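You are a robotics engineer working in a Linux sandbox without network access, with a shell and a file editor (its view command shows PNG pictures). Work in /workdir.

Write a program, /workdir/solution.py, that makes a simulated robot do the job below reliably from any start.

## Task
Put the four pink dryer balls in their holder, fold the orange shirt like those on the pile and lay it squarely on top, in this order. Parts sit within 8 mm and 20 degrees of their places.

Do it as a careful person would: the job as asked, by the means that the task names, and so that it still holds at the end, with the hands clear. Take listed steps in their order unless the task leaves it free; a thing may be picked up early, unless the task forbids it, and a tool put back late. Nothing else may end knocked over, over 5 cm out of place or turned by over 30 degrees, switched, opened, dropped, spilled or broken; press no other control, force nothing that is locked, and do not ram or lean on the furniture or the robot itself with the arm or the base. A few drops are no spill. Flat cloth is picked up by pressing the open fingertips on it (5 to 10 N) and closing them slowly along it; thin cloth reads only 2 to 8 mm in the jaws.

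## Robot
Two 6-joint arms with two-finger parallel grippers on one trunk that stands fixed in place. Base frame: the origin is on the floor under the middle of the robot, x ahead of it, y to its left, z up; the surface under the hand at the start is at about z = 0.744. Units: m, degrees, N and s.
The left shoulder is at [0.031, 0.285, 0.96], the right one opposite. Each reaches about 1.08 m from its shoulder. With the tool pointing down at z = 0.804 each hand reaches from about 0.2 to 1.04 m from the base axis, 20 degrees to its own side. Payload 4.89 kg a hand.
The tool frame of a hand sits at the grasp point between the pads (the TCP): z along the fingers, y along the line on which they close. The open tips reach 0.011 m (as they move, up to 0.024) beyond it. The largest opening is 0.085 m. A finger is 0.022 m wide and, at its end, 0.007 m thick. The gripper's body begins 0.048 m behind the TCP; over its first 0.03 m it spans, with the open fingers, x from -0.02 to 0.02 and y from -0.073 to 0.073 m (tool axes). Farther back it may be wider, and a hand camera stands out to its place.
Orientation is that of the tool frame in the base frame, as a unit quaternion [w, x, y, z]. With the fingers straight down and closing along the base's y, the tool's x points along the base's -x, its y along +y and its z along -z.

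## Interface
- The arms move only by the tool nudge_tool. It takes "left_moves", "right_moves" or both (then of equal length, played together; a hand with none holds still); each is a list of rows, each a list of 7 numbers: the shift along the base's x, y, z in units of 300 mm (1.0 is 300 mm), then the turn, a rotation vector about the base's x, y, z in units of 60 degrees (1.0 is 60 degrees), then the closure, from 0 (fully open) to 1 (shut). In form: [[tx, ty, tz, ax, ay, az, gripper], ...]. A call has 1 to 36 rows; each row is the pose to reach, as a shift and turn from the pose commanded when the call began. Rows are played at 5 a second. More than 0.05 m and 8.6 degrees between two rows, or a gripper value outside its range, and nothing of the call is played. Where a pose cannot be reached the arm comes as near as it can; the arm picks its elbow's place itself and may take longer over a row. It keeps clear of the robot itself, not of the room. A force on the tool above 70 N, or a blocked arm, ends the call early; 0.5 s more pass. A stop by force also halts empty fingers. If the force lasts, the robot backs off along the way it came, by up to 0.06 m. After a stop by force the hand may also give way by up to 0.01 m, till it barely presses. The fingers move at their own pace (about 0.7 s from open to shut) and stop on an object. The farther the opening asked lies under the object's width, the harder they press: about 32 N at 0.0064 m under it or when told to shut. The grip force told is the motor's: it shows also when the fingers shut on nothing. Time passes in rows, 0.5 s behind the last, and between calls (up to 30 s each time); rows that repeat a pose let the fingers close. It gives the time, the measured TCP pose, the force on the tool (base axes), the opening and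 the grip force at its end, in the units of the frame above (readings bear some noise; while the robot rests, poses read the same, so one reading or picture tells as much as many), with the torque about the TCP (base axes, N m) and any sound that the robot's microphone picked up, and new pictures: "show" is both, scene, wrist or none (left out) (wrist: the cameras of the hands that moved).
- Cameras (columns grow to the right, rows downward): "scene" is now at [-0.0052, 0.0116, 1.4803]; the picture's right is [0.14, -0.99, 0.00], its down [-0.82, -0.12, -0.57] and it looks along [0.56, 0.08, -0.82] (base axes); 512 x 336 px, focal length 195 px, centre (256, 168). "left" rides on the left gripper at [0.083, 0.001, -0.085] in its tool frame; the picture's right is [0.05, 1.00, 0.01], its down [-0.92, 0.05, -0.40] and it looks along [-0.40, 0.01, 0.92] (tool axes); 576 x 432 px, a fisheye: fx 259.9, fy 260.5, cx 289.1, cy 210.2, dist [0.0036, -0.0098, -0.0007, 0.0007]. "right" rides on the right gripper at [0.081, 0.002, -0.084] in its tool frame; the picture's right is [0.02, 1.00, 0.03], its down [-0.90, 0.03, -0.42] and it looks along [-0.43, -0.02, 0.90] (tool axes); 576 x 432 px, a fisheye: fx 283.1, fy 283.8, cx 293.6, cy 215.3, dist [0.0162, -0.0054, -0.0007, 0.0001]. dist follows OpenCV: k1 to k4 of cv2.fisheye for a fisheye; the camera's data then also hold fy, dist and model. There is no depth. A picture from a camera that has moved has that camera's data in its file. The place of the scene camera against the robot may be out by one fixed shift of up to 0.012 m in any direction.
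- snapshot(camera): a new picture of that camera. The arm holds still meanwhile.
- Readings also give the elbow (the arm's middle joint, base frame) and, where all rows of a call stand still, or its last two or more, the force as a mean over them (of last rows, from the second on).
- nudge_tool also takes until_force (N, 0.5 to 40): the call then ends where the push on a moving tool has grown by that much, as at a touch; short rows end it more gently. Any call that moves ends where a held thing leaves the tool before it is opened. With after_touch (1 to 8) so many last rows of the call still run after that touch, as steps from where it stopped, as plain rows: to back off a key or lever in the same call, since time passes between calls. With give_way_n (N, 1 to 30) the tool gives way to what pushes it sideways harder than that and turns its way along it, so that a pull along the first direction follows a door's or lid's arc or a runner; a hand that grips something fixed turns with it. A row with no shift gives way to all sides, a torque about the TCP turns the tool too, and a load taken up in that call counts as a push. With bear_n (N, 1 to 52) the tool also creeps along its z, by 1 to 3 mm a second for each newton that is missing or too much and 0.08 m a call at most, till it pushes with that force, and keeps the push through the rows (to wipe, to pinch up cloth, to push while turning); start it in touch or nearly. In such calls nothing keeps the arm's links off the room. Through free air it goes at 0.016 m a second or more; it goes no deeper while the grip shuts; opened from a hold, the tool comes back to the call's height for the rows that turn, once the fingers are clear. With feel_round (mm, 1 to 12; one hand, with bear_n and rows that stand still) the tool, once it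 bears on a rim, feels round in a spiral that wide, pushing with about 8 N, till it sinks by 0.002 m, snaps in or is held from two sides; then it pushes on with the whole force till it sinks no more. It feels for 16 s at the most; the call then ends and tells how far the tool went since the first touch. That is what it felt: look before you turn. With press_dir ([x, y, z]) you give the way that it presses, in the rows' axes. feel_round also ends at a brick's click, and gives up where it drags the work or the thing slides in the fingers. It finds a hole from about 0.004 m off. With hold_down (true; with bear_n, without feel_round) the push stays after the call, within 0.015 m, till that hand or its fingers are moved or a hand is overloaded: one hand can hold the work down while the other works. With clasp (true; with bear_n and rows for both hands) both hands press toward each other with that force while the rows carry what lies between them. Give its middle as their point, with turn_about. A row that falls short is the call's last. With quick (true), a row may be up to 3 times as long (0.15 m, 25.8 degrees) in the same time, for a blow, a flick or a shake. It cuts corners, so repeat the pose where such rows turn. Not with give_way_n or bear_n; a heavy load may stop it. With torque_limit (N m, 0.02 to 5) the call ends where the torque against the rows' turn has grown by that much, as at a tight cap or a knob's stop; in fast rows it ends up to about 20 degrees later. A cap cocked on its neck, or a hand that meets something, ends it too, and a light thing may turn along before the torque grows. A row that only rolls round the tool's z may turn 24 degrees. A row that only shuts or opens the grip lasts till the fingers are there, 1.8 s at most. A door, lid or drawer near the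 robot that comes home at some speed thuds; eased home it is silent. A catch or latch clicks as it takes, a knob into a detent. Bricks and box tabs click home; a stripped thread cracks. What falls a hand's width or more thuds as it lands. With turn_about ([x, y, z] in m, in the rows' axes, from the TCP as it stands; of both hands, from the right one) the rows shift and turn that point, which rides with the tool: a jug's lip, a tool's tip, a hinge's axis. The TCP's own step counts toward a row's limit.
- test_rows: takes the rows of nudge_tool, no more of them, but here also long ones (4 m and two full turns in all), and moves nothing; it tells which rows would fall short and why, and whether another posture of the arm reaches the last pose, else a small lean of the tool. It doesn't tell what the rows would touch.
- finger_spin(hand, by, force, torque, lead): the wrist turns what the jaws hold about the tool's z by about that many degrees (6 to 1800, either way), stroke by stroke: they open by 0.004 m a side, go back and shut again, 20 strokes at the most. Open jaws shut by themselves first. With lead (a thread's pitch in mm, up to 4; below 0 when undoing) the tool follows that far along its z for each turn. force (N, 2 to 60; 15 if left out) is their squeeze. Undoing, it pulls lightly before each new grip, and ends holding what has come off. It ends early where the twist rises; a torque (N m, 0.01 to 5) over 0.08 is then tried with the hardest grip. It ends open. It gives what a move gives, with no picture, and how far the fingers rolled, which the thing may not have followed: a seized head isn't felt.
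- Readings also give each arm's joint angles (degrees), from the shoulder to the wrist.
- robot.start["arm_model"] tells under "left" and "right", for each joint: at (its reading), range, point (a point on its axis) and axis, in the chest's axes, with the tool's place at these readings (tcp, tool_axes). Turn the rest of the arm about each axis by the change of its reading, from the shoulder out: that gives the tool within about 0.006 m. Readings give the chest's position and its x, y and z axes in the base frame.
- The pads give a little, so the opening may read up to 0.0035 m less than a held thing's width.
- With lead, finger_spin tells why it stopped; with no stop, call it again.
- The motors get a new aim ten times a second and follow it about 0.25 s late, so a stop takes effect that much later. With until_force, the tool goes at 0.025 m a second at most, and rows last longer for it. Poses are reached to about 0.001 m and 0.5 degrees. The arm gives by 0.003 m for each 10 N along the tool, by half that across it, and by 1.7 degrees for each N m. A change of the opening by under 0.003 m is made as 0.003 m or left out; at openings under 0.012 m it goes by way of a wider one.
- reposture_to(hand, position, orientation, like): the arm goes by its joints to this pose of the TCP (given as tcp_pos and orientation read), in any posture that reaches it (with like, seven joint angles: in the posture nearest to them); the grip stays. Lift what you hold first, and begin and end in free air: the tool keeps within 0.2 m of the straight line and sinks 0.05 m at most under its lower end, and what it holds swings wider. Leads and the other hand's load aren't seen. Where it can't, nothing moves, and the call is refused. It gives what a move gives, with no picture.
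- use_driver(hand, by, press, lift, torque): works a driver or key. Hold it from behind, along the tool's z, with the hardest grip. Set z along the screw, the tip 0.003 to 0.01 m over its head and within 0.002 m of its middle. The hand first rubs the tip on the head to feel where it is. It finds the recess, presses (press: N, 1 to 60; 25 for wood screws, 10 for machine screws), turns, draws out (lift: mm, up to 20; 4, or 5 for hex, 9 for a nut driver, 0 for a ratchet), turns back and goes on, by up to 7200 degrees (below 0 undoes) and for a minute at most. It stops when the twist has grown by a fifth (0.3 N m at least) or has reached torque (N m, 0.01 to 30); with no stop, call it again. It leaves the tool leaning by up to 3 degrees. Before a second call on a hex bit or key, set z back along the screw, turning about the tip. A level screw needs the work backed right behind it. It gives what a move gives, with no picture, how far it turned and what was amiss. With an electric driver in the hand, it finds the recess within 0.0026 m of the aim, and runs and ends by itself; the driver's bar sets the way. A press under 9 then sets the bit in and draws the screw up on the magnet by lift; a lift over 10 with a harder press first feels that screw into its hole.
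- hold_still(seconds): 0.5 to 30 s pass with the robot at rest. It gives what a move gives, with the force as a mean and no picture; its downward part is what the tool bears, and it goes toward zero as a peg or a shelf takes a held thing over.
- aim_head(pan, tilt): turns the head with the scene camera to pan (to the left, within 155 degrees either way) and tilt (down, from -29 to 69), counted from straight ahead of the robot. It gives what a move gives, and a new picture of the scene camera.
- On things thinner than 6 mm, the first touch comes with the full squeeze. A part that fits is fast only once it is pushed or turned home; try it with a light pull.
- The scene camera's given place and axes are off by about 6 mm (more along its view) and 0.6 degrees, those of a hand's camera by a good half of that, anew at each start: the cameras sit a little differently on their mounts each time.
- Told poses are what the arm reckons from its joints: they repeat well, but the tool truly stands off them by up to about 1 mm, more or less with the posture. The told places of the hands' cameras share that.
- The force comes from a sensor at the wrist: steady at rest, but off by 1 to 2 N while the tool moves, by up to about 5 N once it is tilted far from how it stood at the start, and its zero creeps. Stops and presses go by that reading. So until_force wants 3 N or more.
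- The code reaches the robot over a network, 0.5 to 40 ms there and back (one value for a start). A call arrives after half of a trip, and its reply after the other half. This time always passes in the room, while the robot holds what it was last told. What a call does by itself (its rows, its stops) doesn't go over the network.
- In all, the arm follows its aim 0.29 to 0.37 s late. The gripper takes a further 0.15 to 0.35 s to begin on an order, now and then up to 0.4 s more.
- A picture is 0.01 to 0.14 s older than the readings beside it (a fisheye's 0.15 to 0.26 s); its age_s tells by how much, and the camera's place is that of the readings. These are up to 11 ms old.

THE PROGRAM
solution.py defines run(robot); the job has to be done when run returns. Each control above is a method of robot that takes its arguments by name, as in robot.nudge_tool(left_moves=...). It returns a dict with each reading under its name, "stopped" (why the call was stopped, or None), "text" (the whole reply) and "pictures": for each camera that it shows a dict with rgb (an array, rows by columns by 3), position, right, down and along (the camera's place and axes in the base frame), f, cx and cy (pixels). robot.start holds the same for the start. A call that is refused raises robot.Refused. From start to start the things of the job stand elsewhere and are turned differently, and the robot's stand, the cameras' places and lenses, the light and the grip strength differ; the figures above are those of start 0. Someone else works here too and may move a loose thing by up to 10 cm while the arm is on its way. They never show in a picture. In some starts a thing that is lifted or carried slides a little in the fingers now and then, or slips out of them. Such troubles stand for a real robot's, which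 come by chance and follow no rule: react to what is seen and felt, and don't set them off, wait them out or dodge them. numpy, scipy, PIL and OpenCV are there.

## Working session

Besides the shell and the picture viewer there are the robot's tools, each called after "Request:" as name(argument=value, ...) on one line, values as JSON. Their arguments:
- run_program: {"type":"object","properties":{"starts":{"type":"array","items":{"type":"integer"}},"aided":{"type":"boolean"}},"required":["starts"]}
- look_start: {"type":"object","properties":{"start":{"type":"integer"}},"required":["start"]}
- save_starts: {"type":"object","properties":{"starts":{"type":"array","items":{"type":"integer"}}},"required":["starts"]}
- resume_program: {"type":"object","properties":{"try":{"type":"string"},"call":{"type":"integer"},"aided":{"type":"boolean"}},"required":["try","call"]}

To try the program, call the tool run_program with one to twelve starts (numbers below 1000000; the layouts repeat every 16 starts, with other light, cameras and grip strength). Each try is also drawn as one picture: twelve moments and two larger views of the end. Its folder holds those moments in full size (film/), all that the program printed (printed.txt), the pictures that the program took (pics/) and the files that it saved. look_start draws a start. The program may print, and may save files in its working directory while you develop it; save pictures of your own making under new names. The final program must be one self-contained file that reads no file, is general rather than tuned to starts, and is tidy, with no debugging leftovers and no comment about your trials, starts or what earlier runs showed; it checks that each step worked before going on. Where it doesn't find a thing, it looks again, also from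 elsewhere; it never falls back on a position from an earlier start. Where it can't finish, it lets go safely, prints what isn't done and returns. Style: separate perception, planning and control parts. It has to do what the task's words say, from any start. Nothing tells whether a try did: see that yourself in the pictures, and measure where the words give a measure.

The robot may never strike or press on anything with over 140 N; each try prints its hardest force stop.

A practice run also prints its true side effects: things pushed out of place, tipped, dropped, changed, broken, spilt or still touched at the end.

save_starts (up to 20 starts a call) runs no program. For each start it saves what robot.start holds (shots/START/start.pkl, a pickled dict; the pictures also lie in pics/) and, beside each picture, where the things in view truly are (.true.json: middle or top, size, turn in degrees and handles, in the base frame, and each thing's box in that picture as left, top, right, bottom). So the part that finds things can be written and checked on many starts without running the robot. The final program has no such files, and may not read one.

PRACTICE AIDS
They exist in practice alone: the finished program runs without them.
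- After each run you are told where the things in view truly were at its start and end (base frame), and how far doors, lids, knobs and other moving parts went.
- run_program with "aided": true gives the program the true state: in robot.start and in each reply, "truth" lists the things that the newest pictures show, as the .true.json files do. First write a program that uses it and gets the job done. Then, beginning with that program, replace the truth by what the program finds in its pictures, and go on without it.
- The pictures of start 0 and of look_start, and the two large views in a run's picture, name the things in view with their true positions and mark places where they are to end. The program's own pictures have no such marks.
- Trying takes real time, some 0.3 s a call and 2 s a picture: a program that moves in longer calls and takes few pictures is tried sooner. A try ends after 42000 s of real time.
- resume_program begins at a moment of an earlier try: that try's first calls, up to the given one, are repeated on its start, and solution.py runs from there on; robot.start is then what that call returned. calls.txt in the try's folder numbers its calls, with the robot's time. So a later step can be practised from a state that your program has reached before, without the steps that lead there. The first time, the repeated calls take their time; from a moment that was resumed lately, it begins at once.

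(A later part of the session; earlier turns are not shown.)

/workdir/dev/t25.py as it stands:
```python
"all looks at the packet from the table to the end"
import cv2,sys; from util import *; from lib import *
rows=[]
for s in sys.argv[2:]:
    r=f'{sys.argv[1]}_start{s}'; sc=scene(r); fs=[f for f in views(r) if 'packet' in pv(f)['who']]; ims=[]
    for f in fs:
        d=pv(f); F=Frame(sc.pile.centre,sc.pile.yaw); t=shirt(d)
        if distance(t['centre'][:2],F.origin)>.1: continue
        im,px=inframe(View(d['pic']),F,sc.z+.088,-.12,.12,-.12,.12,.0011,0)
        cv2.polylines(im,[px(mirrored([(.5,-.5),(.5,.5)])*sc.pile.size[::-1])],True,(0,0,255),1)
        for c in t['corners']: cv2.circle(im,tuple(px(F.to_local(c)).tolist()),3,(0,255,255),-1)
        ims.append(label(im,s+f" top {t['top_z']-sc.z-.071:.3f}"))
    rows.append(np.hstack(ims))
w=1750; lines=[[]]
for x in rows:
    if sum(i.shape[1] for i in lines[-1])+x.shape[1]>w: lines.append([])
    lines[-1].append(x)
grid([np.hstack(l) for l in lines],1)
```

```bash
cd /workdir/dev; grep LOOK /workdir/runs/025_start68/log.txt; cat exp/e25.py; python3 t25.py 025 68
```

```text
LOOK start 2 (-0.018,0.000) (0.176,0.194) skew -4.6 (-0.117,-0.096) (0.088,0.094) true (-0.010,-0.009) top 0.048 pile (0.002,0.007)
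LOOK pull lead 25 5 (-0.007,-0.001) (0.180,0.191) skew -4.2 (-0.106,-0.100) (0.092,0.095) true (-0.002,-0.012) top 0.043 pile (0.003,0.008)
LOOK pull trail 25 8 (-0.004,-0.001) (0.179,0.186) skew -4.8 (-0.103,-0.098) (0.093,0.096) true (-0.000,-0.012) top 0.044 pile (0.003,0.008)
LOOK push back 17 11 (-0.005,-0.001) (0.180,0.185) skew -4.9 (-0.103,-0.098) (0.092,0.095) true (-0.000,-0.012) top 0.044 pile (0.003,0.008)
LOOK push left 23 14 (-0.005,-0.001) (0.181,0.185) skew -4.9 (-0.103,-0.099) (0.092,0.096) true (-0.001,-0.013) top 0.043 pile (0.003,0.008)
def _lab(robot):
    rig,sc=_resume(robot,'024_start68'); st=Stacking(rig,sc); pile=sc.pile; F=Frame(pile.centre,pile.yaw)
    def look(tag):
        shape,p=st.packet(pile,PILE_HEIGHT); t=rig.robot.shirt; L=F.to_local(shape.outline)
        g=max([x for x in rig.robot.truth if 'folded' in x['name']] or [t],key=lambda x:x['centre'][2])
        print('LOOK',tag,rig.robot.n,_fmt(F.to_local(p.centre)),_fmt(p.size),'skew %.1f'%wrap(p.yaw-pile.yaw),_fmt(L.min(0)),_fmt(L.max(0)),'true',_fmt(F.to_local(t['centre'])),'top %.3f'%(t['top_z']-sc.z-.071),'pile',_fmt(F.to_local(g['centre'])))
        return L
    look('start')
    st.press([F.to_base([(.025,-.01),(.05,-.01)])],pile.yaw+90,.07,PILE_HEIGHT+.010); look('pull lead 25')
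    st.press([F.to_base([(-.065,-.01),(-.04,-.01)])],pile.yaw+90,.07,PILE_HEIGHT+.010); L=look('pull trail 25')
    e=L[:,0].max()
    st.press([F.to_base([(e+.018,0),(e-.006,0)])],pile.yaw+90,.08,PILE_HEIGHT+.002); L=look('push back 17')
    e=L[:,0].min()
    st.press([F.to_base([(e-.018,0),(e+.012,0)])],pile.yaw+90,.08,PILE_HEIGHT-.002); L=look('push left 23')
```

```bash
cd /workdir/dev; wc -l src/*.py; cat src/00_head.py src/10_percept.py
```

```text
   142 src/00_head.py
   242 src/10_percept.py
   261 src/12_percept_shirt.py
   190 src/20_plan.py
   410 src/22_plan_shirt.py
   157 src/30_control.py
   282 src/40_job.py
   447 src/45_shirt.py
    36 src/50_run.py
  2167 total
"""Put four dryer balls in their holder, then unfold, fold and stack a toddler shirt.

The file has five parts: geometry, perception, planning, control and the job itself.
Lengths are in metres, angles in degrees, places in the robot's base frame.
"""
import re
from collections import namedtuple
from itertools import islice, permutations, product

import cv2
import numpy as np
from scipy.interpolate import interp1d
from scipy.ndimage import map_coordinates
from scipy.optimize import least_squares
from scipy.spatial.distance import cdist
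from scipy.spatial.transform import Rotation

HANDS = ("left", "right")
SIDE = {"left": 1.0, "right": -1.0}
OTHER = {"left": "right", "right": "left"}
NOMINAL_TABLE_Z = 0.744
FULL_GAP = 0.085
FINGER_WIDTH = 0.022
FINGER_THICKNESS = 0.007
UP = np.array([0.0, 0.0, 1.0])


class Stuck(Exception):
    """A step of the job cannot be completed."""


class Setback(Stuck):
    """A step with the shirt went wrong in a way that a new attempt can mend."""


# ======================================================================================
# Geometry
# ======================================================================================

Pose = namedtuple("Pose", "pos rot gap", defaults=(None, None, None))
Box = namedtuple("Box", "centre size yaw")


def unit(vector):
    vector = np.asarray(vector, float)
    return vector / (np.linalg.norm(vector) + 1e-12)


def distance(a, b):
    return float(np.linalg.norm(np.asarray(a, float) - b))


def heading(yaw):
    return np.array([np.cos(np.radians(yaw)), np.sin(np.radians(yaw))])


def yaw_of(vector):
    return float(np.degrees(np.arctan2(vector[1], vector[0])))


def wrap(angle, period=360.0):
    return (angle + period / 2) % period - period / 2


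def left_of(vector):
    return np.array([-vector[1], vector[0]])


def mirrored(half):
    """A symmetric outline from the corners of its one half."""
    half = np.array(half, float)
    return np.vstack([half, half[::-1] * [-1, 1]])


def along(corners, step):
    """Evenly spread places on the line through some corners."""
    corners = np.asarray(corners, float)
    return np.vstack([np.linspace(a, b, int(distance(a, b) / step) + 1, endpoint=False)
                      for a, b in zip(corners, corners[1:])] + [corners[-1:]])


def at(point, z):
    return np.array([point[0], point[1], z], float)


def turn(axis, angle):
    return cv2.Rodrigues(unit(axis) * np.radians(angle))[0]


def turn_between(start, end):
    """Rotation vector, in degrees and base axes, that takes one orientation to another."""
    return Rotation.from_matrix(end @ start.T).as_rotvec(degrees=True)


def halfway(a, b):
    angles = turn_between(a.rot, b.rot)
    return Pose((a.pos + b.pos) / 2, turn(angles, np.linalg.norm(angles) / 2) @ a.rot)


def tool_axes(yaw, lean=0.0, roll=0.0):
    """Fingers down and closing across `yaw`, the camera on the side away from `yaw`.

    `lean` swings the fingertips toward `yaw`, `roll` swings them to the left of it.
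    """
    return (turn(UP, yaw) @ turn([1, 0, 0], roll) @ turn([0, 1, 0], -lean)
            @ np.diag([-1.0, 1.0, -1.0]))


class Frame(namedtuple("Frame", "origin yaw scale", defaults=(1.0,))):
    """Level axes: u runs to the left of `yaw`, v along it."""

    @property
    def axes(self):
        return np.array([left_of(heading(self.yaw)), heading(self.yaw)])

    def to_base(self, points):
        return self.origin + self.scale * np.asarray(points, float) @ self.axes

    def to_local(self, places):
        return (np.asarray(places, float)[..., :2] - self.origin) @ self.axes.T / self.scale


def box_distance(box, places):
    """Distance of places from a box's footprint, negative inside."""
    beyond = np.abs(Frame(box.centre, box.yaw).to_local(places))[..., ::-1] - box.size / 2
    return np.linalg.norm(np.maximum(beyond, 0), axis=-1) + np.minimum(beyond.max(-1), 0)


def edge_middle(box, end):
    """The middle of the edge that a box's yaw points to (end 1) or away from (end -1)."""
    return box.centre + end * box.size[0] / 2 * heading(box.yaw)


def advanced(box, by):
    return box._replace(centre=box.centre + by * heading(box.yaw))


def tip_reach(gap):
    """How far the fingertips stand beyond the TCP; they swing forward as they close."""
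    return float(np.sqrt(0.057 ** 2 - (gap / 2 - 0.005) ** 2)) - 0.0325


# ======================================================================================
# Perception
# ======================================================================================

# hue from, hue to, least saturation, least value
COLOURS = {
    "pink": (295, 356, 0.33, 0.10),
    "teal": (150, 200, 0.42, 0.05),
    "orange": (0, 48, 0.34, 0.07),
    "green": (70, 150, 0.25, 0.08),
}
BALL_RADIUS = 0.025
HOLDER_HEIGHT = 0.026
PILE_HEIGHT = 0.072


class Grid:
    """A square, level raster of the table: columns run along x and rows along y."""

    def __init__(self, centre, half, cell):
        self.cell = cell
        self.count = int(round(2 * half / cell))
        self.origin = np.asarray(centre[:2], float) - half

    def places(self):
        steps = np.arange(self.count)
        return self.to_base(np.stack(np.meshgrid(steps, steps), -1))

    def to_base(self, cells):
        return self.origin + np.asarray(cells, float) * self.cell

    def to_cells(self, places):
        return (np.asarray(places, float) - self.origin) / self.cell

    def sample(self, image, places):
        cells = np.clip(np.round(self.to_cells(places)).astype(int), 0, self.count - 1)
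        return image[cells[..., 1], cells[..., 0]]

    def disc(self, diameter):
        size = int(diameter / self.cell) | 1
        return cv2.getStructuringElement(cv2.MORPH_ELLIPSE, (size, size))


class View:
    """One picture with its camera model."""

    def __init__(self, picture):
        self.rgb = np.ascontiguousarray(picture["rgb"], np.uint8)
        self.pos = np.array(picture["position"], float)
        self.axes = np.array([picture["right"], picture["down"], picture["along"]], float)
        self.focal = np.array([picture["f"], picture.get("fy", picture["f"])], float)
        self.middle = np.array([picture["cx"], picture["cy"]], float)
        self.fisheye = picture.get("model") == "fisheye"
        self.dist = np.array(picture["dist"], float) if self.fisheye else None
        self.hsv = cv2.cvtColor(self._balanced(), cv2.COLOR_RGB2HSV)
        self.light = np.log(self.rgb.sum(2, dtype=np.float32) + 20)

    def _balanced(self):
        """The picture with its colour cast removed; pale, bright surfaces count as white."""
        image = cv2.GaussianBlur(self.rgb, (0, 0), 0.7).astype(np.float32) / 255
        pixels = image[::4, ::4].reshape(-1, 3)
        top = pixels.max(1)
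        pale = pixels[(top > 0.5 * np.percentile(top, 95)) & (pixels.min(1) > 0.58 * top)]
        if len(pale) > 200:
            cast = np.median(pale / pale.mean(1, keepdims=True), axis=0)
            image = image / cast.astype(np.float32)
        return image

    def _bend(self, angle):
        k, square = self.dist, angle * angle
        return angle * (1 + square * (k[0] + square * (k[1] + square * (k[2] + square * k[3]))))

    def project(self, points):
        local = (np.asarray(points, float) - self.pos) @ self.axes.T
        if self.fisheye:
            radius = np.hypot(local[..., 0], local[..., 1]) + 1e-12
            scale = self._bend(np.minimum(np.arctan2(radius, local[..., 2]), 1.6)) / radius
        else:
            scale = 1 / np.maximum(local[..., 2], 1e-3)
        return local[..., :2] * scale[..., None] * self.focal + self.middle

    def rays(self, pixels):
        plane = (np.asarray(pixels, float) - self.middle) / self.focal
        radius = np.linalg.norm(plane, axis=-1) + 1e-12
        angle = radius if self.fisheye else np.arctan(radius)
        if self.fisheye:
            for _ in range(6):
                angle = angle + radius - self._bend(angle)
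        across = plane * (np.sin(angle) / radius)[..., None]
        return np.concatenate([across, np.cos(angle)[..., None]], -1) @ self.axes

    def colour(self, name):
        low, high, saturation, value = COLOURS[name]
        hue, sat, val = cv2.split(self.hsv)
        found = (hue >= low) & (hue <= high) & (sat >= saturation) & (val >= value)
        if name == "orange":
            found &= sat >= np.interp(val, (0.3, 0.5, 0.8, 0.92), (0.56, 0.44, 0.42, saturation))
            found |= (self.rgb[..., 0] > 248) & (hue > 15) & (hue < 66) & (sat > 0.27)
            found &= cv2.dilate((found & (sat > 0.46)).astype(np.uint8), np.ones((21, 21))) > 0
        return found.astype(np.float32)

    def sample(self, image, places, z):
        """`image` as it falls on a raster of places at height z."""
        pixels = self.project(np.dstack([places, np.full(places.shape[:2], z)]))
        return cv2.remap(image, pixels.astype(np.float32), None, cv2.INTER_LINEAR)

    def from_above(self, image, grid, z):
        return self.sample(image, grid.places(), z)


def outlines(mask):
    """Outer outlines of a mask's blobs, the largest first."""
    found, _ = cv2.findContours(mask.astype(np.uint8), cv2.RETR_EXTERNAL, cv2.CHAIN_APPROX_NONE)
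    return sorted(found, key=cv2.contourArea, reverse=True)


def find_balls(view, grid, table_z):
    """Middles of the pink balls."""
    mask = view.from_above(view.colour("pink"), grid, table_z + BALL_RADIUS)
    disc = grid.disc(1.7 * BALL_RADIUS).astype(np.float32)
    filled = cv2.filter2D(mask, -1, disc / disc.sum())
    score = cv2.GaussianBlur(filled, (0, 0), 0.005 / grid.cell)
    places, balls = grid.places(), []
    while score.max() > 0.45 and len(balls) < 8:
        peak = places[np.unravel_index(score.argmax(), score.shape)]
        away = np.linalg.norm(places - peak, axis=-1)
        weight = mask * (away < 1.15 * BALL_RADIUS)
        balls.append((places * weight[..., None]).sum((0, 1)) / weight.sum())
        score[away < 1.6 * BALL_RADIUS] = 0
    return balls


def find_block(view, grid, silhouette, levels, sides):
    """Footprint of an upright, square block: what its silhouette covers on all `levels`."""
    silhouette = cv2.medianBlur(silhouette, 3)
    footprint = np.ones((grid.count, grid.count), np.uint8)
    for z in levels:
        mask = (view.from_above(silhouette, grid, z) > 0.5).astype(np.uint8)
        mask = cv2.morphologyEx(mask, cv2.MORPH_CLOSE, grid.disc(0.012))
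        hulls = np.zeros_like(mask)
        for outline in outlines(mask)[:6]:
            cv2.fillConvexPoly(hulls, cv2.convexHull(outline), 1)
        footprint &= hulls
    for outline in outlines(footprint):
        centre, size, yaw = cv2.minAreaRect(outline)
        full = cv2.contourArea(outline) > 0.8 * size[0] * size[1]
        size = (np.array(size) + 0.5) * grid.cell
        if full and sides[0] < size.min() and size.max() < min(sides[1], 1.25 * size.min()):
            return Box(grid.to_base(centre), size, yaw)
    return None


def find_holder(view, grid, table_z):
    """The teal holder; the deep shade round balls in its cells belongs to it."""
    teal = view.colour("teal")
    _, labels = cv2.connectedComponents(((view.hsv[..., 2] < 0.16) & (teal == 0)).astype(np.uint8))
    fingers = np.isin(labels, np.append(labels[-1], 0))
    shade = cv2.dilate(cv2.medianBlur(teal, 3), np.ones((25, 25))) * ~fingers
    return find_block(view, grid, np.maximum(teal, shade), (table_z + 0.002, table_z + HOLDER_HEIGHT),
                      (0.095, 0.16))


def find_pile(view, grid, table_z):
    """The top shirt of the pile."""
    levels = (table_z + PILE_HEIGHT - 0.016, table_z + PILE_HEIGHT - 0.004)
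    return find_block(view, grid, view.colour("green"), levels, (0.14, 0.24))


class Table:
    """The table's top: a corner at its near left, its height and the way it is turned."""

    LENGTH = 1.38
    DEPTH = 0.72

    def __init__(self, corner, yaw, z):
        self.corner, self.yaw, self.z = corner, yaw, z
        self.inward = heading(yaw)
        self.rightward = -left_of(self.inward)

    def depth_of(self, places):
        return (np.asarray(places)[..., :2] - self.corner) @ self.inward

    def margin(self, places):
        """How far places lie inside the top's edges."""
        deep = self.depth_of(places)
        aside = (np.asarray(places)[..., :2] - self.corner) @ self.rightward
        return np.minimum(np.minimum(deep, self.DEPTH - deep), np.minimum(aside, self.LENGTH - aside))


def find_table(views, table_z, things):
    """The near and left edges: the strongest dark-to-bright lines outside the things on it."""
    grid = Grid(np.mean(things, axis=0), 1.1, 0.004)
    slopes = np.zeros((grid.count, grid.count, 2), np.float32)
    for view in views:
        plain = view.from_above(view.rgb.min(2).astype(np.float32), grid, table_z)
        light = cv2.GaussianBlur(np.log(plain + 25), (0, 0), 1.0)
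        slope = np.dstack([cv2.Sobel(light, cv2.CV_32F, 1, 0), cv2.Sobel(light, cv2.CV_32F, 0, 1)])
        slopes += slope / np.maximum(np.linalg.norm(slope, axis=-1, keepdims=True), 1.2)

    def strongest(anchor, inward, offsets, span):
        places = anchor + offsets[:, None, None] * inward + span[None, :, None] * left_of(inward)
        slope = grid.sample(slopes, places)
        score = np.maximum(slope @ inward - 3 * np.abs(slope @ left_of(inward)), 0).mean(1)
        return score.max(), anchor + offsets[score.argmax()] * inward

    middle, near = np.mean(things, axis=0), []
    for yaw in np.arange(-45, 45.1, 0.5):
        first = ((things - middle) @ heading(yaw)).min()
        near.append((*strongest(middle, heading(yaw), first - np.arange(0.02, 0.4, 0.004),
                                np.arange(-0.5, 0.7, 0.015)), yaw))
    near_score, on_near, yaw = max(near, key=lambda line: line[0])
    rightward = -left_of(heading(yaw))
    first = ((things - middle) @ rightward).min()
    left_score, corner = strongest(on_near, rightward, first - np.arange(0.1, 0.65, 0.004),
                                   np.arange(0.02, 0.6, 0.01))
    return Table(corner, yaw, table_z) if min(near_score, left_score) > 0.15 else None


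def find_heap(view, grid, table_z):
    """Middle of the orange shirt, however it lies."""
    bright = view.colour("orange") * (view.hsv[..., 1] > 0.58) * (view.hsv[..., 2] > 0.3)
    mask = (view.from_above(bright, grid, table_z + 0.03) > 0.5).astype(np.uint8)
    mask = cv2.morphologyEx(mask, cv2.MORPH_CLOSE, grid.disc(0.02))
    mask = cv2.morphologyEx(mask, cv2.MORPH_OPEN, grid.disc(0.06))
    pale = view.from_above((view.hsv[..., 1] < 0.3).astype(np.float32), grid, table_z + 0.03)
    for outline in outlines(mask):
        blob = cv2.drawContours(np.zeros_like(mask), [outline], -1, 1, -1)
        around = cv2.dilate(blob, grid.disc(0.1)) > cv2.dilate(blob, grid.disc(0.04))
        if 0.01 < blob.sum() * grid.cell ** 2 < 0.2 and pale[around].mean() > 0.55:
            return grid.places()[blob > 0].mean(0)
    return None


def holder_in_place(view, holder, table_z):
    """Whether the part of the holder that a close view shows lies where it is expected."""
    grid = Grid(holder.centre, 0.2, 0.002)
    seen = grid.places()[view.from_above(view.colour("teal"), grid, table_z + HOLDER_HEIGHT) > 0.5]
    foot = view.pos[:2] + (seen - view.pos[:2]) * (view.pos[2] - table_z) / (view.pos[2] - table_z - HOLDER_HEIGHT)
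    outside = np.minimum(box_distance(holder, seen), box_distance(holder, foot))
    return len(seen) > 300 and np.mean(outside > 0.008) < 0.04
```

View /workdir/pics/m.png

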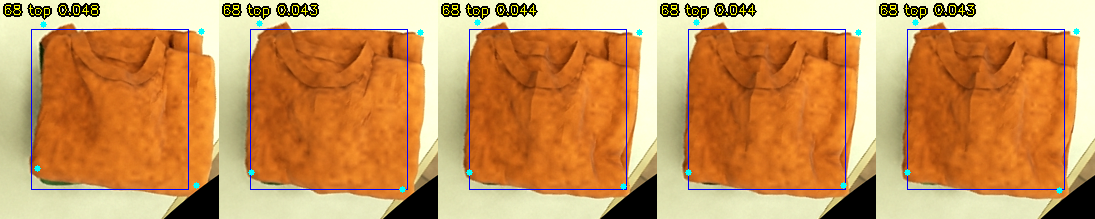

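```bash
cd /workdir/dev; cat src/12_percept_shirt.py src/20_plan.py
```

```text
# The shirt's own axes: u runs across it from its middle, v from the armpits toward the hem.
NECK_POINT = np.array([0.048, -0.177])
CUFF = np.array([0.395, -0.04])
ARMPIT = np.array([0.157, 0.0])
WAIST = np.array([0.135, 0.105])
HEM_CORNER = np.array([0.123, 0.195])
CLEAR_NECKLINE = 0.6


def cloth_mask(coloured, grid, table):
    """The cloth on the table, without the gaps of highlights and without thin lines like the wooden rim."""
    margin = table.margin(grid.places())
    mask = cv2.morphologyEx((coloured > 0.5).astype(np.uint8), cv2.MORPH_OPEN, grid.disc(0.006))
    mask = cv2.morphologyEx(mask, cv2.MORPH_CLOSE, grid.disc(0.01))
    core = cv2.morphologyEx(mask, cv2.MORPH_OPEN, grid.disc(0.016)) * (margin > 0.016)
    return mask & cv2.dilate(core, grid.disc(0.026)) & (margin > 0.003)


class Silhouette:
    """A shirt as it lies on the table, seen from above, with its outline at height z."""

    def __init__(self, view, table, centre, z, colour="orange"):
        self.view, self.table, self.z = view, table, z
        self.grid = grid = Grid(centre, 0.55, 0.002)
        mask = cloth_mask(view.from_above(view.colour(colour), grid, z), grid, table)
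        found = outlines(mask)
        self.mask = cv2.drawContours(np.zeros_like(mask), found[:1], -1, 1, -1)
        self.area = self.mask.sum() * grid.cell ** 2
        self.places = grid.places()[self.mask > 0]
        self.outline = grid.to_base(found[0][:, 0]) if found else np.zeros((0, 2))
        inside = cv2.distanceTransform(self.mask, cv2.DIST_L2, 5)
        outside = cv2.distanceTransform(1 - self.mask, cv2.DIST_L2, 5)
        self.depths = (inside - outside - (self.mask - 0.5)) * grid.cell

    def depth(self, places):
        """How far places lie inside the outline."""
        cells = self.grid.to_cells(np.atleast_2d(places))
        return map_coordinates(self.depths, [cells[..., 1], cells[..., 0]], order=1, mode="nearest")

    def outermost(self, way, inset, near=None, radius=np.inf):
        """The place farthest along `way` of those that lie `inset` inside the outline."""
        places = self.places[self.depth(self.places) >= inset]
        merit = places @ unit(way)
        if near is not None:
            merit -= 10 * np.maximum(np.linalg.norm(places - near, axis=1) - radius, 0)
        return places[merit > merit.max() - 0.002].mean(0)

    def fit(self, edges, frame):
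        """Adjust `frame` till `edges` lie on the outline; also tells the share of them that does."""
        def misses(state):
            return np.append(self.depth(Frame(state[:2], *state[2:]).to_base(edges)), 0.06 * (state[3] - 1))

        found = least_squares(misses, [*frame.origin, frame.yaw, frame.scale], loss="cauchy",
                              f_scale=0.005, x_scale=[0.01, 0.01, 4.0, 0.05])
        return Frame(found.x[:2], wrap(found.x[2]), found.x[3]), np.mean(np.abs(found.fun) < 0.01)

    def rectangle(self, yaw):
        """The rectangle that follows most of the outline, its first side roughly along `yaw`."""
        frame = Frame(self.places.mean(0), yaw + wrap(cv2.minAreaRect(self.outline.astype(np.float32))[2] - yaw, 90))
        size = np.sqrt(12) * frame.to_local(self.places).std(0)[::-1]
        found = least_squares(lambda state: box_distance(Box(state[:2], state[2:4], state[4]), self.outline),
                              [*frame.origin, *size, frame.yaw], loss="soft_l1", f_scale=0.004,
                              x_scale=[0.01, 0.01, 0.01, 0.01, 4.0]).x
        return Box(found[:2], found[2:4] + self.grid.cell, found[4])

    def span(self, frame, v_from, v_to):
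        """How far the outline reaches to the left and to the right between two lines across it."""
        local = frame.to_local(self.outline)
        across = local[(local[:, 1] > v_from) & (local[:, 1] < v_to), 0]
        if not len(across):
            raise Setback("the shirt is not where it was laid")
        return {"left": across.max(), "right": across.min()}

    def far_end(self, anchor, among=True):
        """A place just inside the end that is farthest from `anchor`, and the way inward."""
        away = np.linalg.norm(self.places - anchor, axis=1) * among
        end = self.places[away.argmax()]
        near_end = np.linalg.norm(self.places - end, axis=1) < 0.08
        tip = self.places[near_end & (away > away.max() - 0.04)].mean(0)
        inner = self.places[np.linalg.norm(self.places - tip, axis=1) < 0.07].mean(0)
        return tip, yaw_of(inner - tip)


def find_hem(shape, yaw):
    """The shirt's axes, by a hem that lies roughly toward `yaw`; None if there is no such hem."""
    edges = along(mirrored([WAIST, HEM_CORNER]), 0.01)
    guesses = []
    for index in range(0, len(shape.outline) if shape.area > 0.02 else 0, 4):
        facing = yaw_of(left_of(shape.outline[index] - shape.outline[index - 70]))
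        if abs(wrap(facing - yaw)) < 50:
            guesses.append(Frame(shape.outline[index - 35] - HEM_CORNER[1] * heading(facing), facing))
    guesses.sort(key=lambda frame: np.minimum(np.abs(shape.depth(frame.to_base(edges))), 0.025).sum())
    fits = [shape.fit(edges, frame) for frame in guesses[:3]]
    fits = [(share, frame) for frame, share in fits if share > 0.75 and 0.85 < frame.scale < 1.12]
    return max(fits, key=lambda fit: fit[0])[1] if fits else None


def hem_lies_free(shape, frame):
    """Whether both corners of the hem stand out of the outline, with bare table beside them."""
    corners = mirrored([HEM_CORNER])
    return shape.depth(frame.to_base(corners)).min() > -0.025 and shape.depth(
        frame.to_base(corners * [1.35, 0.9])).max() < -0.015


def find_neck(shape, frame):
    """The middle between the collar's two points; None unless both stand out of the outline."""
    us, vs = np.arange(-0.11, 0.11, 0.002), np.arange(-0.07, -0.22, -0.0005)
    inside = shape.depth(frame.to_base(np.stack(np.meshgrid(us, vs), -1))) > 0
    top = vs[inside.cumprod(0).sum(0) - 1]
    prominence = (np.roll(top, 9) + np.roll(top, -9)) / 2 - top
    pairs = [(a, a + span) for span in range(38, 55) for a in range(9, len(us) - 9 - span)
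             if abs(top[a] - top[a + span]) < 0.025 and 0.002 < top[a + span // 2] - top[[a, a + span]].mean() < 0.02]
    pair = list(max(pairs, key=lambda ends: prominence[list(ends)].min(), default=()))
    if not pair or prominence[pair].min() < 0.003:
        return None
    return frame.to_base([us[pair].mean(), top[pair].mean()])


def find_body(shape, yaw):
    """The shirt's axes by hem and collar; None unless it lies out straight between them."""
    hem = find_hem(shape, yaw)
    top = hem and find_neck(shape, hem)
    if top is None:
        return None
    bottom = hem.to_base([0, HEM_CORNER[1]])
    scale = distance(top, bottom) / (HEM_CORNER[1] - NECK_POINT[1])
    frame = Frame(bottom + scale * HEM_CORNER[1] * unit(top - bottom), yaw_of(bottom - top), scale)
    return frame if abs(wrap(frame.yaw - hem.yaw)) < 9 else None


def find_hem_corner(shape, frame, side, inset):
    return shape.outermost([side, 1] @ frame.axes, inset, frame.to_base(HEM_CORNER * [side, 1]), 0.06)


def find_body_hold(shape, room, bearing):
    """A place on the shirt's body toward `bearing`, away from other things; None if there is none."""
    offsets = shape.places - shape.places.mean(0)
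    usable = (shape.depth(shape.places) > 0.018) & (room(shape.places) > 0.07)
    merit = offsets @ heading(bearing) - 3 * np.maximum(np.linalg.norm(offsets, axis=1) - 0.13, 0)
    return shape.places[usable][merit[usable].argmax()] if usable.any() else None


def find_cuff(shape, frame, side):
    """A place just inside the end of a sleeve, and the way inward from it."""
    return shape.far_end(frame.to_base([0, 0.1]), side * frame.to_local(shape.places)[:, 0] > 0.03)


def sleeve_spread(shape, frame, side):
    """Whether a sleeve lies out to its side up to the cuff."""
    cuff = find_cuff(shape, frame, side)[0]
    reach, v = frame.to_local(cuff) * [side, 1]
    return (reach > CUFF[0] - 0.06 or shape.table.margin(cuff) < 0.035) and -0.085 < v - CUFF[1] < 0.06


def sleeve_turned_under(shape, frame, side):
    """Whether a trailing sleeve comes out from under its shoulder, whose edge then shades it."""
    us, vs = np.meshgrid(np.arange(0.085, 0.19, 0.002), np.arange(-0.16, -0.085, 0.001))
    darkest = 0.0
    for slope in np.arange(-0.2, 0.9, 0.1):
        lines = frame.to_base(np.dstack([side * us, vs + slope * (us - 0.135)]))
        before, on, after = (shape.view.sample(shape.view.light, lines + offset * frame.axes[1], shape.table.z + 0.008)
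                             for offset in (0.005, 0.0, -0.007))
        on_sleeve = (shape.depth(lines - 0.012 * frame.axes[1]) > 0.004) & (shape.depth(lines - 0.035 * frame.axes[1]) > 0)
        for shade, inside in zip(cv2.blur(0.75 * before + 0.25 * after - on, (3, 1)), on_sleeve):
            if inside.sum() >= 10:
                darkest = max(darkest, np.sort(shade[inside])[inside.sum() // 4])
    return darkest > 0.065


def find_sleeve_end(shape, frame, side):
    """A place to pinch near the outer end of a spread sleeve, short of a cuff that lies bent."""
    local = frame.to_local(shape.places[shape.table.margin(shape.places) > 0.01]) * [side, 1]
    u = local[:, 0].max() - 0.032
    end, forearm = (local[np.abs(local[:, 0] - line) < 0.003, 1] for line in (u, u - 0.04))
    play = max(np.ptp(end) / 2 - 0.022, 0)
    return frame.to_base([side * u, np.clip(forearm.mean(), end.mean() - play, end.mean() + play)])


def collar_contrast(view, z, middle, yaw):
    """How clearly the rim of a front collar's dark U shows inside an edge that faces `yaw`."""
    light = cv2.GaussianBlur(view.light, (0, 0), 0.7)
    angles = np.radians(np.arange(-55, 56, 5))
    depths = np.array([0.034, 0.043, 0.052, 0.061])[:, None]
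    arcs = np.dstack([(depths + 0.007) * np.sin(angles), -depths * np.cos(angles)])
    contrasts = []
    for place in Frame(middle, yaw).to_base(Grid((0.0, -0.017), 0.015, 0.003).places().reshape(-1, 2)):
        inside, rim, outside = np.diff(view.sample(light, Frame(place, yaw).to_base(arcs), z), axis=0)
        contrasts.append(np.percentile(rim - (inside + outside) / 2, 30))
    return max(contrasts)


def find_neckline(view, z, frame, width, depths):
    """How clearly the front neckline's thin arch shows, from 0 to 1, and its lowest point.

    That point is given in `frame`, whose origin is on the shirt's top edge; it is sought
    within `width` of the middle and between two `depths`.
    """
    cell = 0.0007
    local = np.stack(np.meshgrid(np.arange(-0.08, 0.08, cell), np.arange(0.0, 0.15, cell)), -1)
    light = cv2.GaussianBlur(view.sample(view.light, frame.to_base(local), z), (0, 0), 1.0)
    seams = np.minimum(cv2.morphologyEx(light, cv2.MORPH_BLACKHAT, np.ones((7, 1))) / 0.05, 1)
    sought = (np.abs(local[..., 0]) < width) & (local[..., 1] > depths[0]) & (local[..., 1] < depths[1])
    scores = []
    for radius, slope in product((0.02, 0.025, 0.03, 0.036, 0.043), (-0.12, 0.0, 0.12)):
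        us = np.linspace(-1, 1, 41) * min(radius, 0.03)
        arch = np.round(np.c_[us, slope * us - us ** 2 / (2 * radius)] / cell + 50).astype(np.int32)
        kernel = cv2.polylines(np.zeros((101, 101), np.float32), [arch], False, 1)
        scores.append(cv2.filter2D(seams, -1, kernel / kernel.sum())[sought])
    scores = np.max(scores, axis=0)
    return scores.max(), local[sought][scores.argmax()]


def shows_front(view, table, frame):
    """Whether the flat shirt lies with the deep side of its collar up."""
    top = Frame(frame.to_base([0, NECK_POINT[1]]), frame.yaw)
    return find_neckline(view, table.z + 0.004, top, 0.012, (0.042, 0.075))[0] > CLEAR_NECKLINE


def fold_flaw(shape, packet, pile):
    """What keeps the folded shirt from being like those on the pile; None if nothing does."""
    if np.abs(packet.size - pile.size).max() > 0.025:
        return "the folded shirt is not of the size of those on the pile"
    if np.percentile(box_distance(packet, shape.outline), 99) > 0.014:
        return "something sticks out of the folded shirt"
    top = Frame(edge_middle(packet, 1), packet.yaw + 180)
    if find_neckline(shape.view, shape.z + 0.016, top, 0.025, (0.025, 0.07))[0] < CLEAR_NECKLINE:
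        return "the collar does not show in the middle on top"
    return None


def stack_flaw(shape, packet, pile):
    """What keeps the shirt from lying neatly on the pile; None if nothing does."""
    beyond = np.abs(Frame(pile.centre, pile.yaw).to_local(packet.centre))[::-1] + np.abs(packet.size - pile.size) / 2
    if beyond.max() > 0.022 or abs(wrap(packet.yaw - pile.yaw)) > 10:
        return "the shirt does not lie squarely on the pile"
    return fold_flaw(shape, packet, pile)


def find_top_shirt(view, table, near):
    """The pile's top shirt in a view from above, its yaw toward its collar; None if it isn't clear."""
    shape = Silhouette(view, table, near, table.z + PILE_HEIGHT - 0.012, "green")
    if not 0.02 < shape.area < 0.05:
        return None
    box = shape.rectangle(0.0)
    turned = [Box(box.centre, np.roll(box.size, k), wrap(box.yaw + 90 * k)) for k in range(4)]
    contrasts = [collar_contrast(view, table.z + PILE_HEIGHT, edge_middle(box, 1), box.yaw) for box in turned]
    second, first = np.sort(contrasts)[-2:]
    return turned[np.argmax(contrasts)] if first > second + 0.04 else None


def hanging_length(view, hand_pos, table_z):
    """How far the shirt hangs below a hand, judged on the upright plane through that hand."""
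    across = at(left_of(unit(hand_pos[:2] - view.pos[:2])), 0)
    drops, sides = np.arange(0, hand_pos[2] - table_z, 0.004), np.arange(-0.16, 0.16, 0.004)
    pixels = view.project(hand_pos - drops[:, None, None] * UP + sides[None, :, None] * across)
    mask = cv2.remap(view.colour("orange"), pixels.astype(np.float32), None, cv2.INTER_LINEAR) > 0.5
    mask = cv2.morphologyEx(mask.astype(np.uint8), cv2.MORPH_OPEN, np.ones((4, 4)))
    blobs = (drops[outline[:, 0, 1]] for outline in outlines(mask))
    return next((blob.max() for blob in blobs if blob.min() < 0.4), 0.0)


# ======================================================================================
# Planning
# ======================================================================================

ARM_BASE = {hand: np.array([0.06, 0.42 * SIDE[hand], 0.96]) for hand in HANDS}
UPPER_ARM, FOREARM, WRIST_LINK, HAND_LENGTH = 0.425, 0.392, 0.1, 0.242
SHOULDER_OFFSET, WRIST_OFFSET = 0.138, 0.134
SELF_CLEARANCE, HEAD_CLEARANCE, ARM_CLEARANCE, TRUNK_FRONT = 0.022, 0.03, 0.035, 0.17
BEARABLE_STRAIN = 0.008

# The neck and the head as spheres (x, y, z, radius).
HEAD_SPHERES = np.array([(-0.08, 0.0, z, 0.035) for z in np.linspace(0.9, 1.3, 7)] + [(-0.1, 0.0, 1.5, 0.13)])
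# The spheres that cover the links of an arm, as (share of the way along the link, radius).
LINK_SPHERES = [np.array(spheres) for spheres in (
    [(0.0, 0.066), (0.5, 0.066), (1.0, 0.066)],                                   # column
    [(0.06, 0.083), (0.3, 0.052), (0.45, 0.052), (0.6, 0.052), (0.91, 0.112)],    # upper arm
    [(0.0, 0.075)] + [(share, 0.05) for share in np.linspace(0.2, 1, 8)],         # forearm
    [(0.33, 0.049), (0.67, 0.049)],                                               # wrist's offset
    [(0.0, 0.047), (0.5, 0.046), (1.0, 0.046)],                                   # wrist's link
    [(-0.08, 0.042), (0.2, 0.043), (0.4, 0.043), (0.65, 0.06), (1.0, 0.02)],      # hand
    [(1.0, 0.036)])]                                                              # camera

Posture = namedtuple("Posture", "stretch pitch swing roll inner wrist knuckle")


def posture(hand, pos, rot):
    """Elbow-up solution of an arm: shoulder-to-wrist distance, wrist angles and wrist places."""
    knuckle = pos - HAND_LENGTH * rot[:, 2]
    offset = knuckle - ARM_BASE[hand]
    radius = max(np.hypot(offset[0], offset[1]), WRIST_OFFSET + 1e-6)
    ahead = at(heading(yaw_of(offset) + SIDE[hand] * np.degrees(np.arcsin(WRIST_OFFSET / radius))), 0)
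    across = at(left_of(ahead), 0)
    forward, sideways, upward = rot[:, 2] @ ahead, rot[:, 2] @ across, rot[2, 2]
    link = unit(forward * UP - upward * ahead)
    wrist = knuckle - WRIST_LINK * link
    out, height = (wrist - ARM_BASE[hand]) @ ahead, wrist[2] - ARM_BASE[hand][2]
    stretch = np.hypot(out, height) * np.sign(out)
    bend = (stretch ** 2 + FOREARM ** 2 - UPPER_ARM ** 2) / (2 * abs(stretch) * FOREARM + 1e-9)
    forearm = 90 - yaw_of((out, height)) + np.degrees(np.arccos(np.clip(bend, -1, 1)))
    return Posture(stretch, forearm + yaw_of((-upward, forward)),
                   np.degrees(np.arcsin(np.clip(sideways, -1, 1))),
                   yaw_of((-link @ rot[:, 0], link @ rot[:, 1])), -SIDE[hand] * across, wrist, knuckle)


def reaches(hand, pos, rot, spare=0.015):
    arm = posture(hand, pos, rot)
    return (0.17 < arm.stretch < UPPER_ARM + FOREARM - spare and arm.pitch < 265
            and abs(arm.swing) < 70 and abs(arm.roll) < 165)


def within_reach(hand, pose):
    """The pose, drawn level toward the shoulder if the arm is too short for it."""
    for _ in range(6):
        arm = posture(hand, pose.pos, pose.rot)
        excess = arm.stretch + 0.01 - UPPER_ARM - FOREARM
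        if excess < 0.001:
            break
        pose = pose._replace(pos=pose.pos + excess * at(unit((ARM_BASE[hand] - arm.wrist)[:2]), 0))
    return pose


def link_spheres(hand, pose, arm):
    """For each link of an arm, the spheres (x, y, z, radius) that cover it."""
    base, forearm_end = ARM_BASE[hand], arm.wrist - WRIST_OFFSET * arm.inner
    chord = unit(forearm_end - base)
    out = min((arm.stretch ** 2 + UPPER_ARM ** 2 - FOREARM ** 2) / (2 * abs(arm.stretch) + 1e-9), UPPER_ARM)
    upper_arm = out * chord + np.sqrt(UPPER_ARM ** 2 - out ** 2) * unit(UP - chord[2] * chord)
    shoulder = base + SHOULDER_OFFSET * arm.inner
    links = ((base - 0.16 * UP, base), (shoulder, shoulder + upper_arm), (base + upper_arm, forearm_end),
             (forearm_end, arm.wrist), (arm.wrist, arm.knuckle), (arm.knuckle, pose.pos),
             (pose.pos, pose.pos + pose.rot @ [0.07, 0.0, -0.1]))
    return [np.hstack([start + spheres[:, :1] * (end - start), spheres[:, 1:]])
            for (start, end), spheres in zip(links, LINK_SPHERES)]


def arm_spheres(hand, pose):
    return np.vstack(link_spheres(hand, pose, posture(hand, pose.pos, pose.rot)))


def clearance(spheres, others):
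    return (cdist(spheres[:, :3], others[:, :3]) - spheres[:, 3:] - others[:, 3]).min()


def strain(hand, pose, ground):
    """Zero where an arm takes a pose freely; `ground(places, radii)` is the height of what lies below."""
    arm = posture(hand, pose.pos, pose.rot)
    on_hand = pose.pos + np.array([(0.088, 0, -0.09), (0, 0.068, -0.055), (0, -0.068, -0.055)]) @ pose.rot.T
    bulges = np.array([arm.wrist, arm.wrist - WRIST_OFFSET * arm.inner, arm.knuckle, *on_hand])
    radii = np.array([0.085, 0.065, 0.07, 0.04, 0.006, 0.006])
    links = link_spheres(hand, pose, arm)
    root, end = np.vstack(links[:2]), np.vstack(links[4:])
    return max(0.0, (ground(bulges, radii) + radii - bulges[:, 2]).max(),
               arm.stretch + 0.015 - UPPER_ARM - FOREARM, 0.2 - arm.stretch, (arm.pitch - 260) / 500,
               (abs(arm.swing) - 66) / 500, (abs(arm.roll) - 165) / 500, SELF_CLEARANCE - clearance(root, end),
               HEAD_CLEARANCE - clearance(root, HEAD_SPHERES),
               np.minimum(TRUNK_FRONT - end[:, 0], 0.5 - np.abs(end[:, 1])).max())


def clash(*arms):
    """Zero where arms, given as spheres, keep clear of each other."""
    return max(0.0, ARM_CLEARANCE - clearance(*arms)) if len(arms) == 2 else 0.0


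def joint_strain(poses, ground):
    """Zero where the hands take their poses freely at the same time."""
    return max(clash(*(arm_spheres(*item) for item in poses.items())),
               *(strain(*item, ground) for item in poses.items()))


def easiest(hand, poses, ground):
    """The first of some poses that the arm takes freely, or else the least strained one."""
    tried = []
    for pose in poses:
        tried.append((strain(hand, pose, ground), pose))
        if tried[-1][0] == 0:
            break
    return min(tried, key=lambda option: option[0])[1]


def cheapest(options, surcharge):
    """The best of some (cost, option), with a `surcharge(option)` worked out only where it matters."""
    best = np.inf, None
    for cost, option in sorted(options, key=lambda entry: entry[0]):
        if cost >= best[0]:
            break
        best = min(best, (cost + surcharge(option), option), key=lambda entry: entry[0])
    return best


def in_step(paths):
    """Turns a path for each hand into steps that the hands take together."""
    return [dict(zip(paths, poses)) for poses in zip(*paths.values())]


def outward_yaw(hand, place):
    """The way an arm points when its hand is over a place."""
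    offset = np.asarray(place[:2]) - ARM_BASE[hand][:2]
    ratio = WRIST_OFFSET / max(np.linalg.norm(offset), 0.2)
    return yaw_of(offset) + SIDE[hand] * np.degrees(np.arcsin(ratio))


def viewpoint(hand, target, height, yaw=None, slant=0.12, spare=0):
    """A pose that puts the hand's camera as nearly over `target` as the arm allows.

    `spare` degrees more of the picture are kept for what lies on the near side of it.
    """
    yaw = outward_yaw(hand, target) if yaw is None else yaw
    for back in np.arange(slant * height, 0.6, 0.02):
        angle = np.degrees(np.arctan2(back, height))
        for lean in np.arange(min(max(angle - 20, 0), angle - spare), angle - spare + 1, 5):
            rot = tool_axes(yaw, lean)
            pos = target + at(-back * heading(yaw), height) - rot @ [0.082, 0.0, -0.085]
            if reaches(hand, pos, rot):
                return Pose(pos, rot)
    return Pose(target + height * UP, tool_axes(yaw))


def holder_cells(holder):
    reach = (holder.size.mean() - 0.004) / 4 * np.sqrt(2)
    return [holder.centre + reach * heading(holder.yaw + 45 + 90 * k) for k in range(4)]


def best_orientation(hand, pos, cost_of_yaw, most_lean):
    """The cheapest orientation with level jaws that reaches `pos` and the air above it."""
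    best, least = None, np.inf
    outward = outward_yaw(hand, pos)
    for yaw in outward + np.arange(-90, 91, 7.5):
        for lean in np.arange(0, most_lean + 1, 5):
            rot = tool_axes(yaw, lean)
            if reaches(hand, pos, rot) and reaches(hand, pos + 0.06 * UP, rot):
                cost = cost_of_yaw(yaw) + lean / 30 + abs(yaw - outward) / 150
                if cost < least:
                    best, least = rot, cost
                break
    return best


def plan_ball_grasp(hand, ball, room):
    """Orientation whose open fingers stay clear; `room` tells the free distance at places."""
    def crowding(yaw):
        spots = ball[:2] + np.outer([-0.065, -0.045, 0.045, 0.065], left_of(heading(yaw)))
        return max(0.0, 0.035 - room(spots).min()) / 0.01
    return best_orientation(hand, ball, crowding, 30)


def plan_ball_release(hand, cell, holder):
    """Orientation that puts the fingers in a cell's corners, between its neighbours."""
    return best_orientation(hand, cell, lambda yaw: (wrap(yaw - holder.yaw - 45, 90) / 35) ** 2, 55)
```

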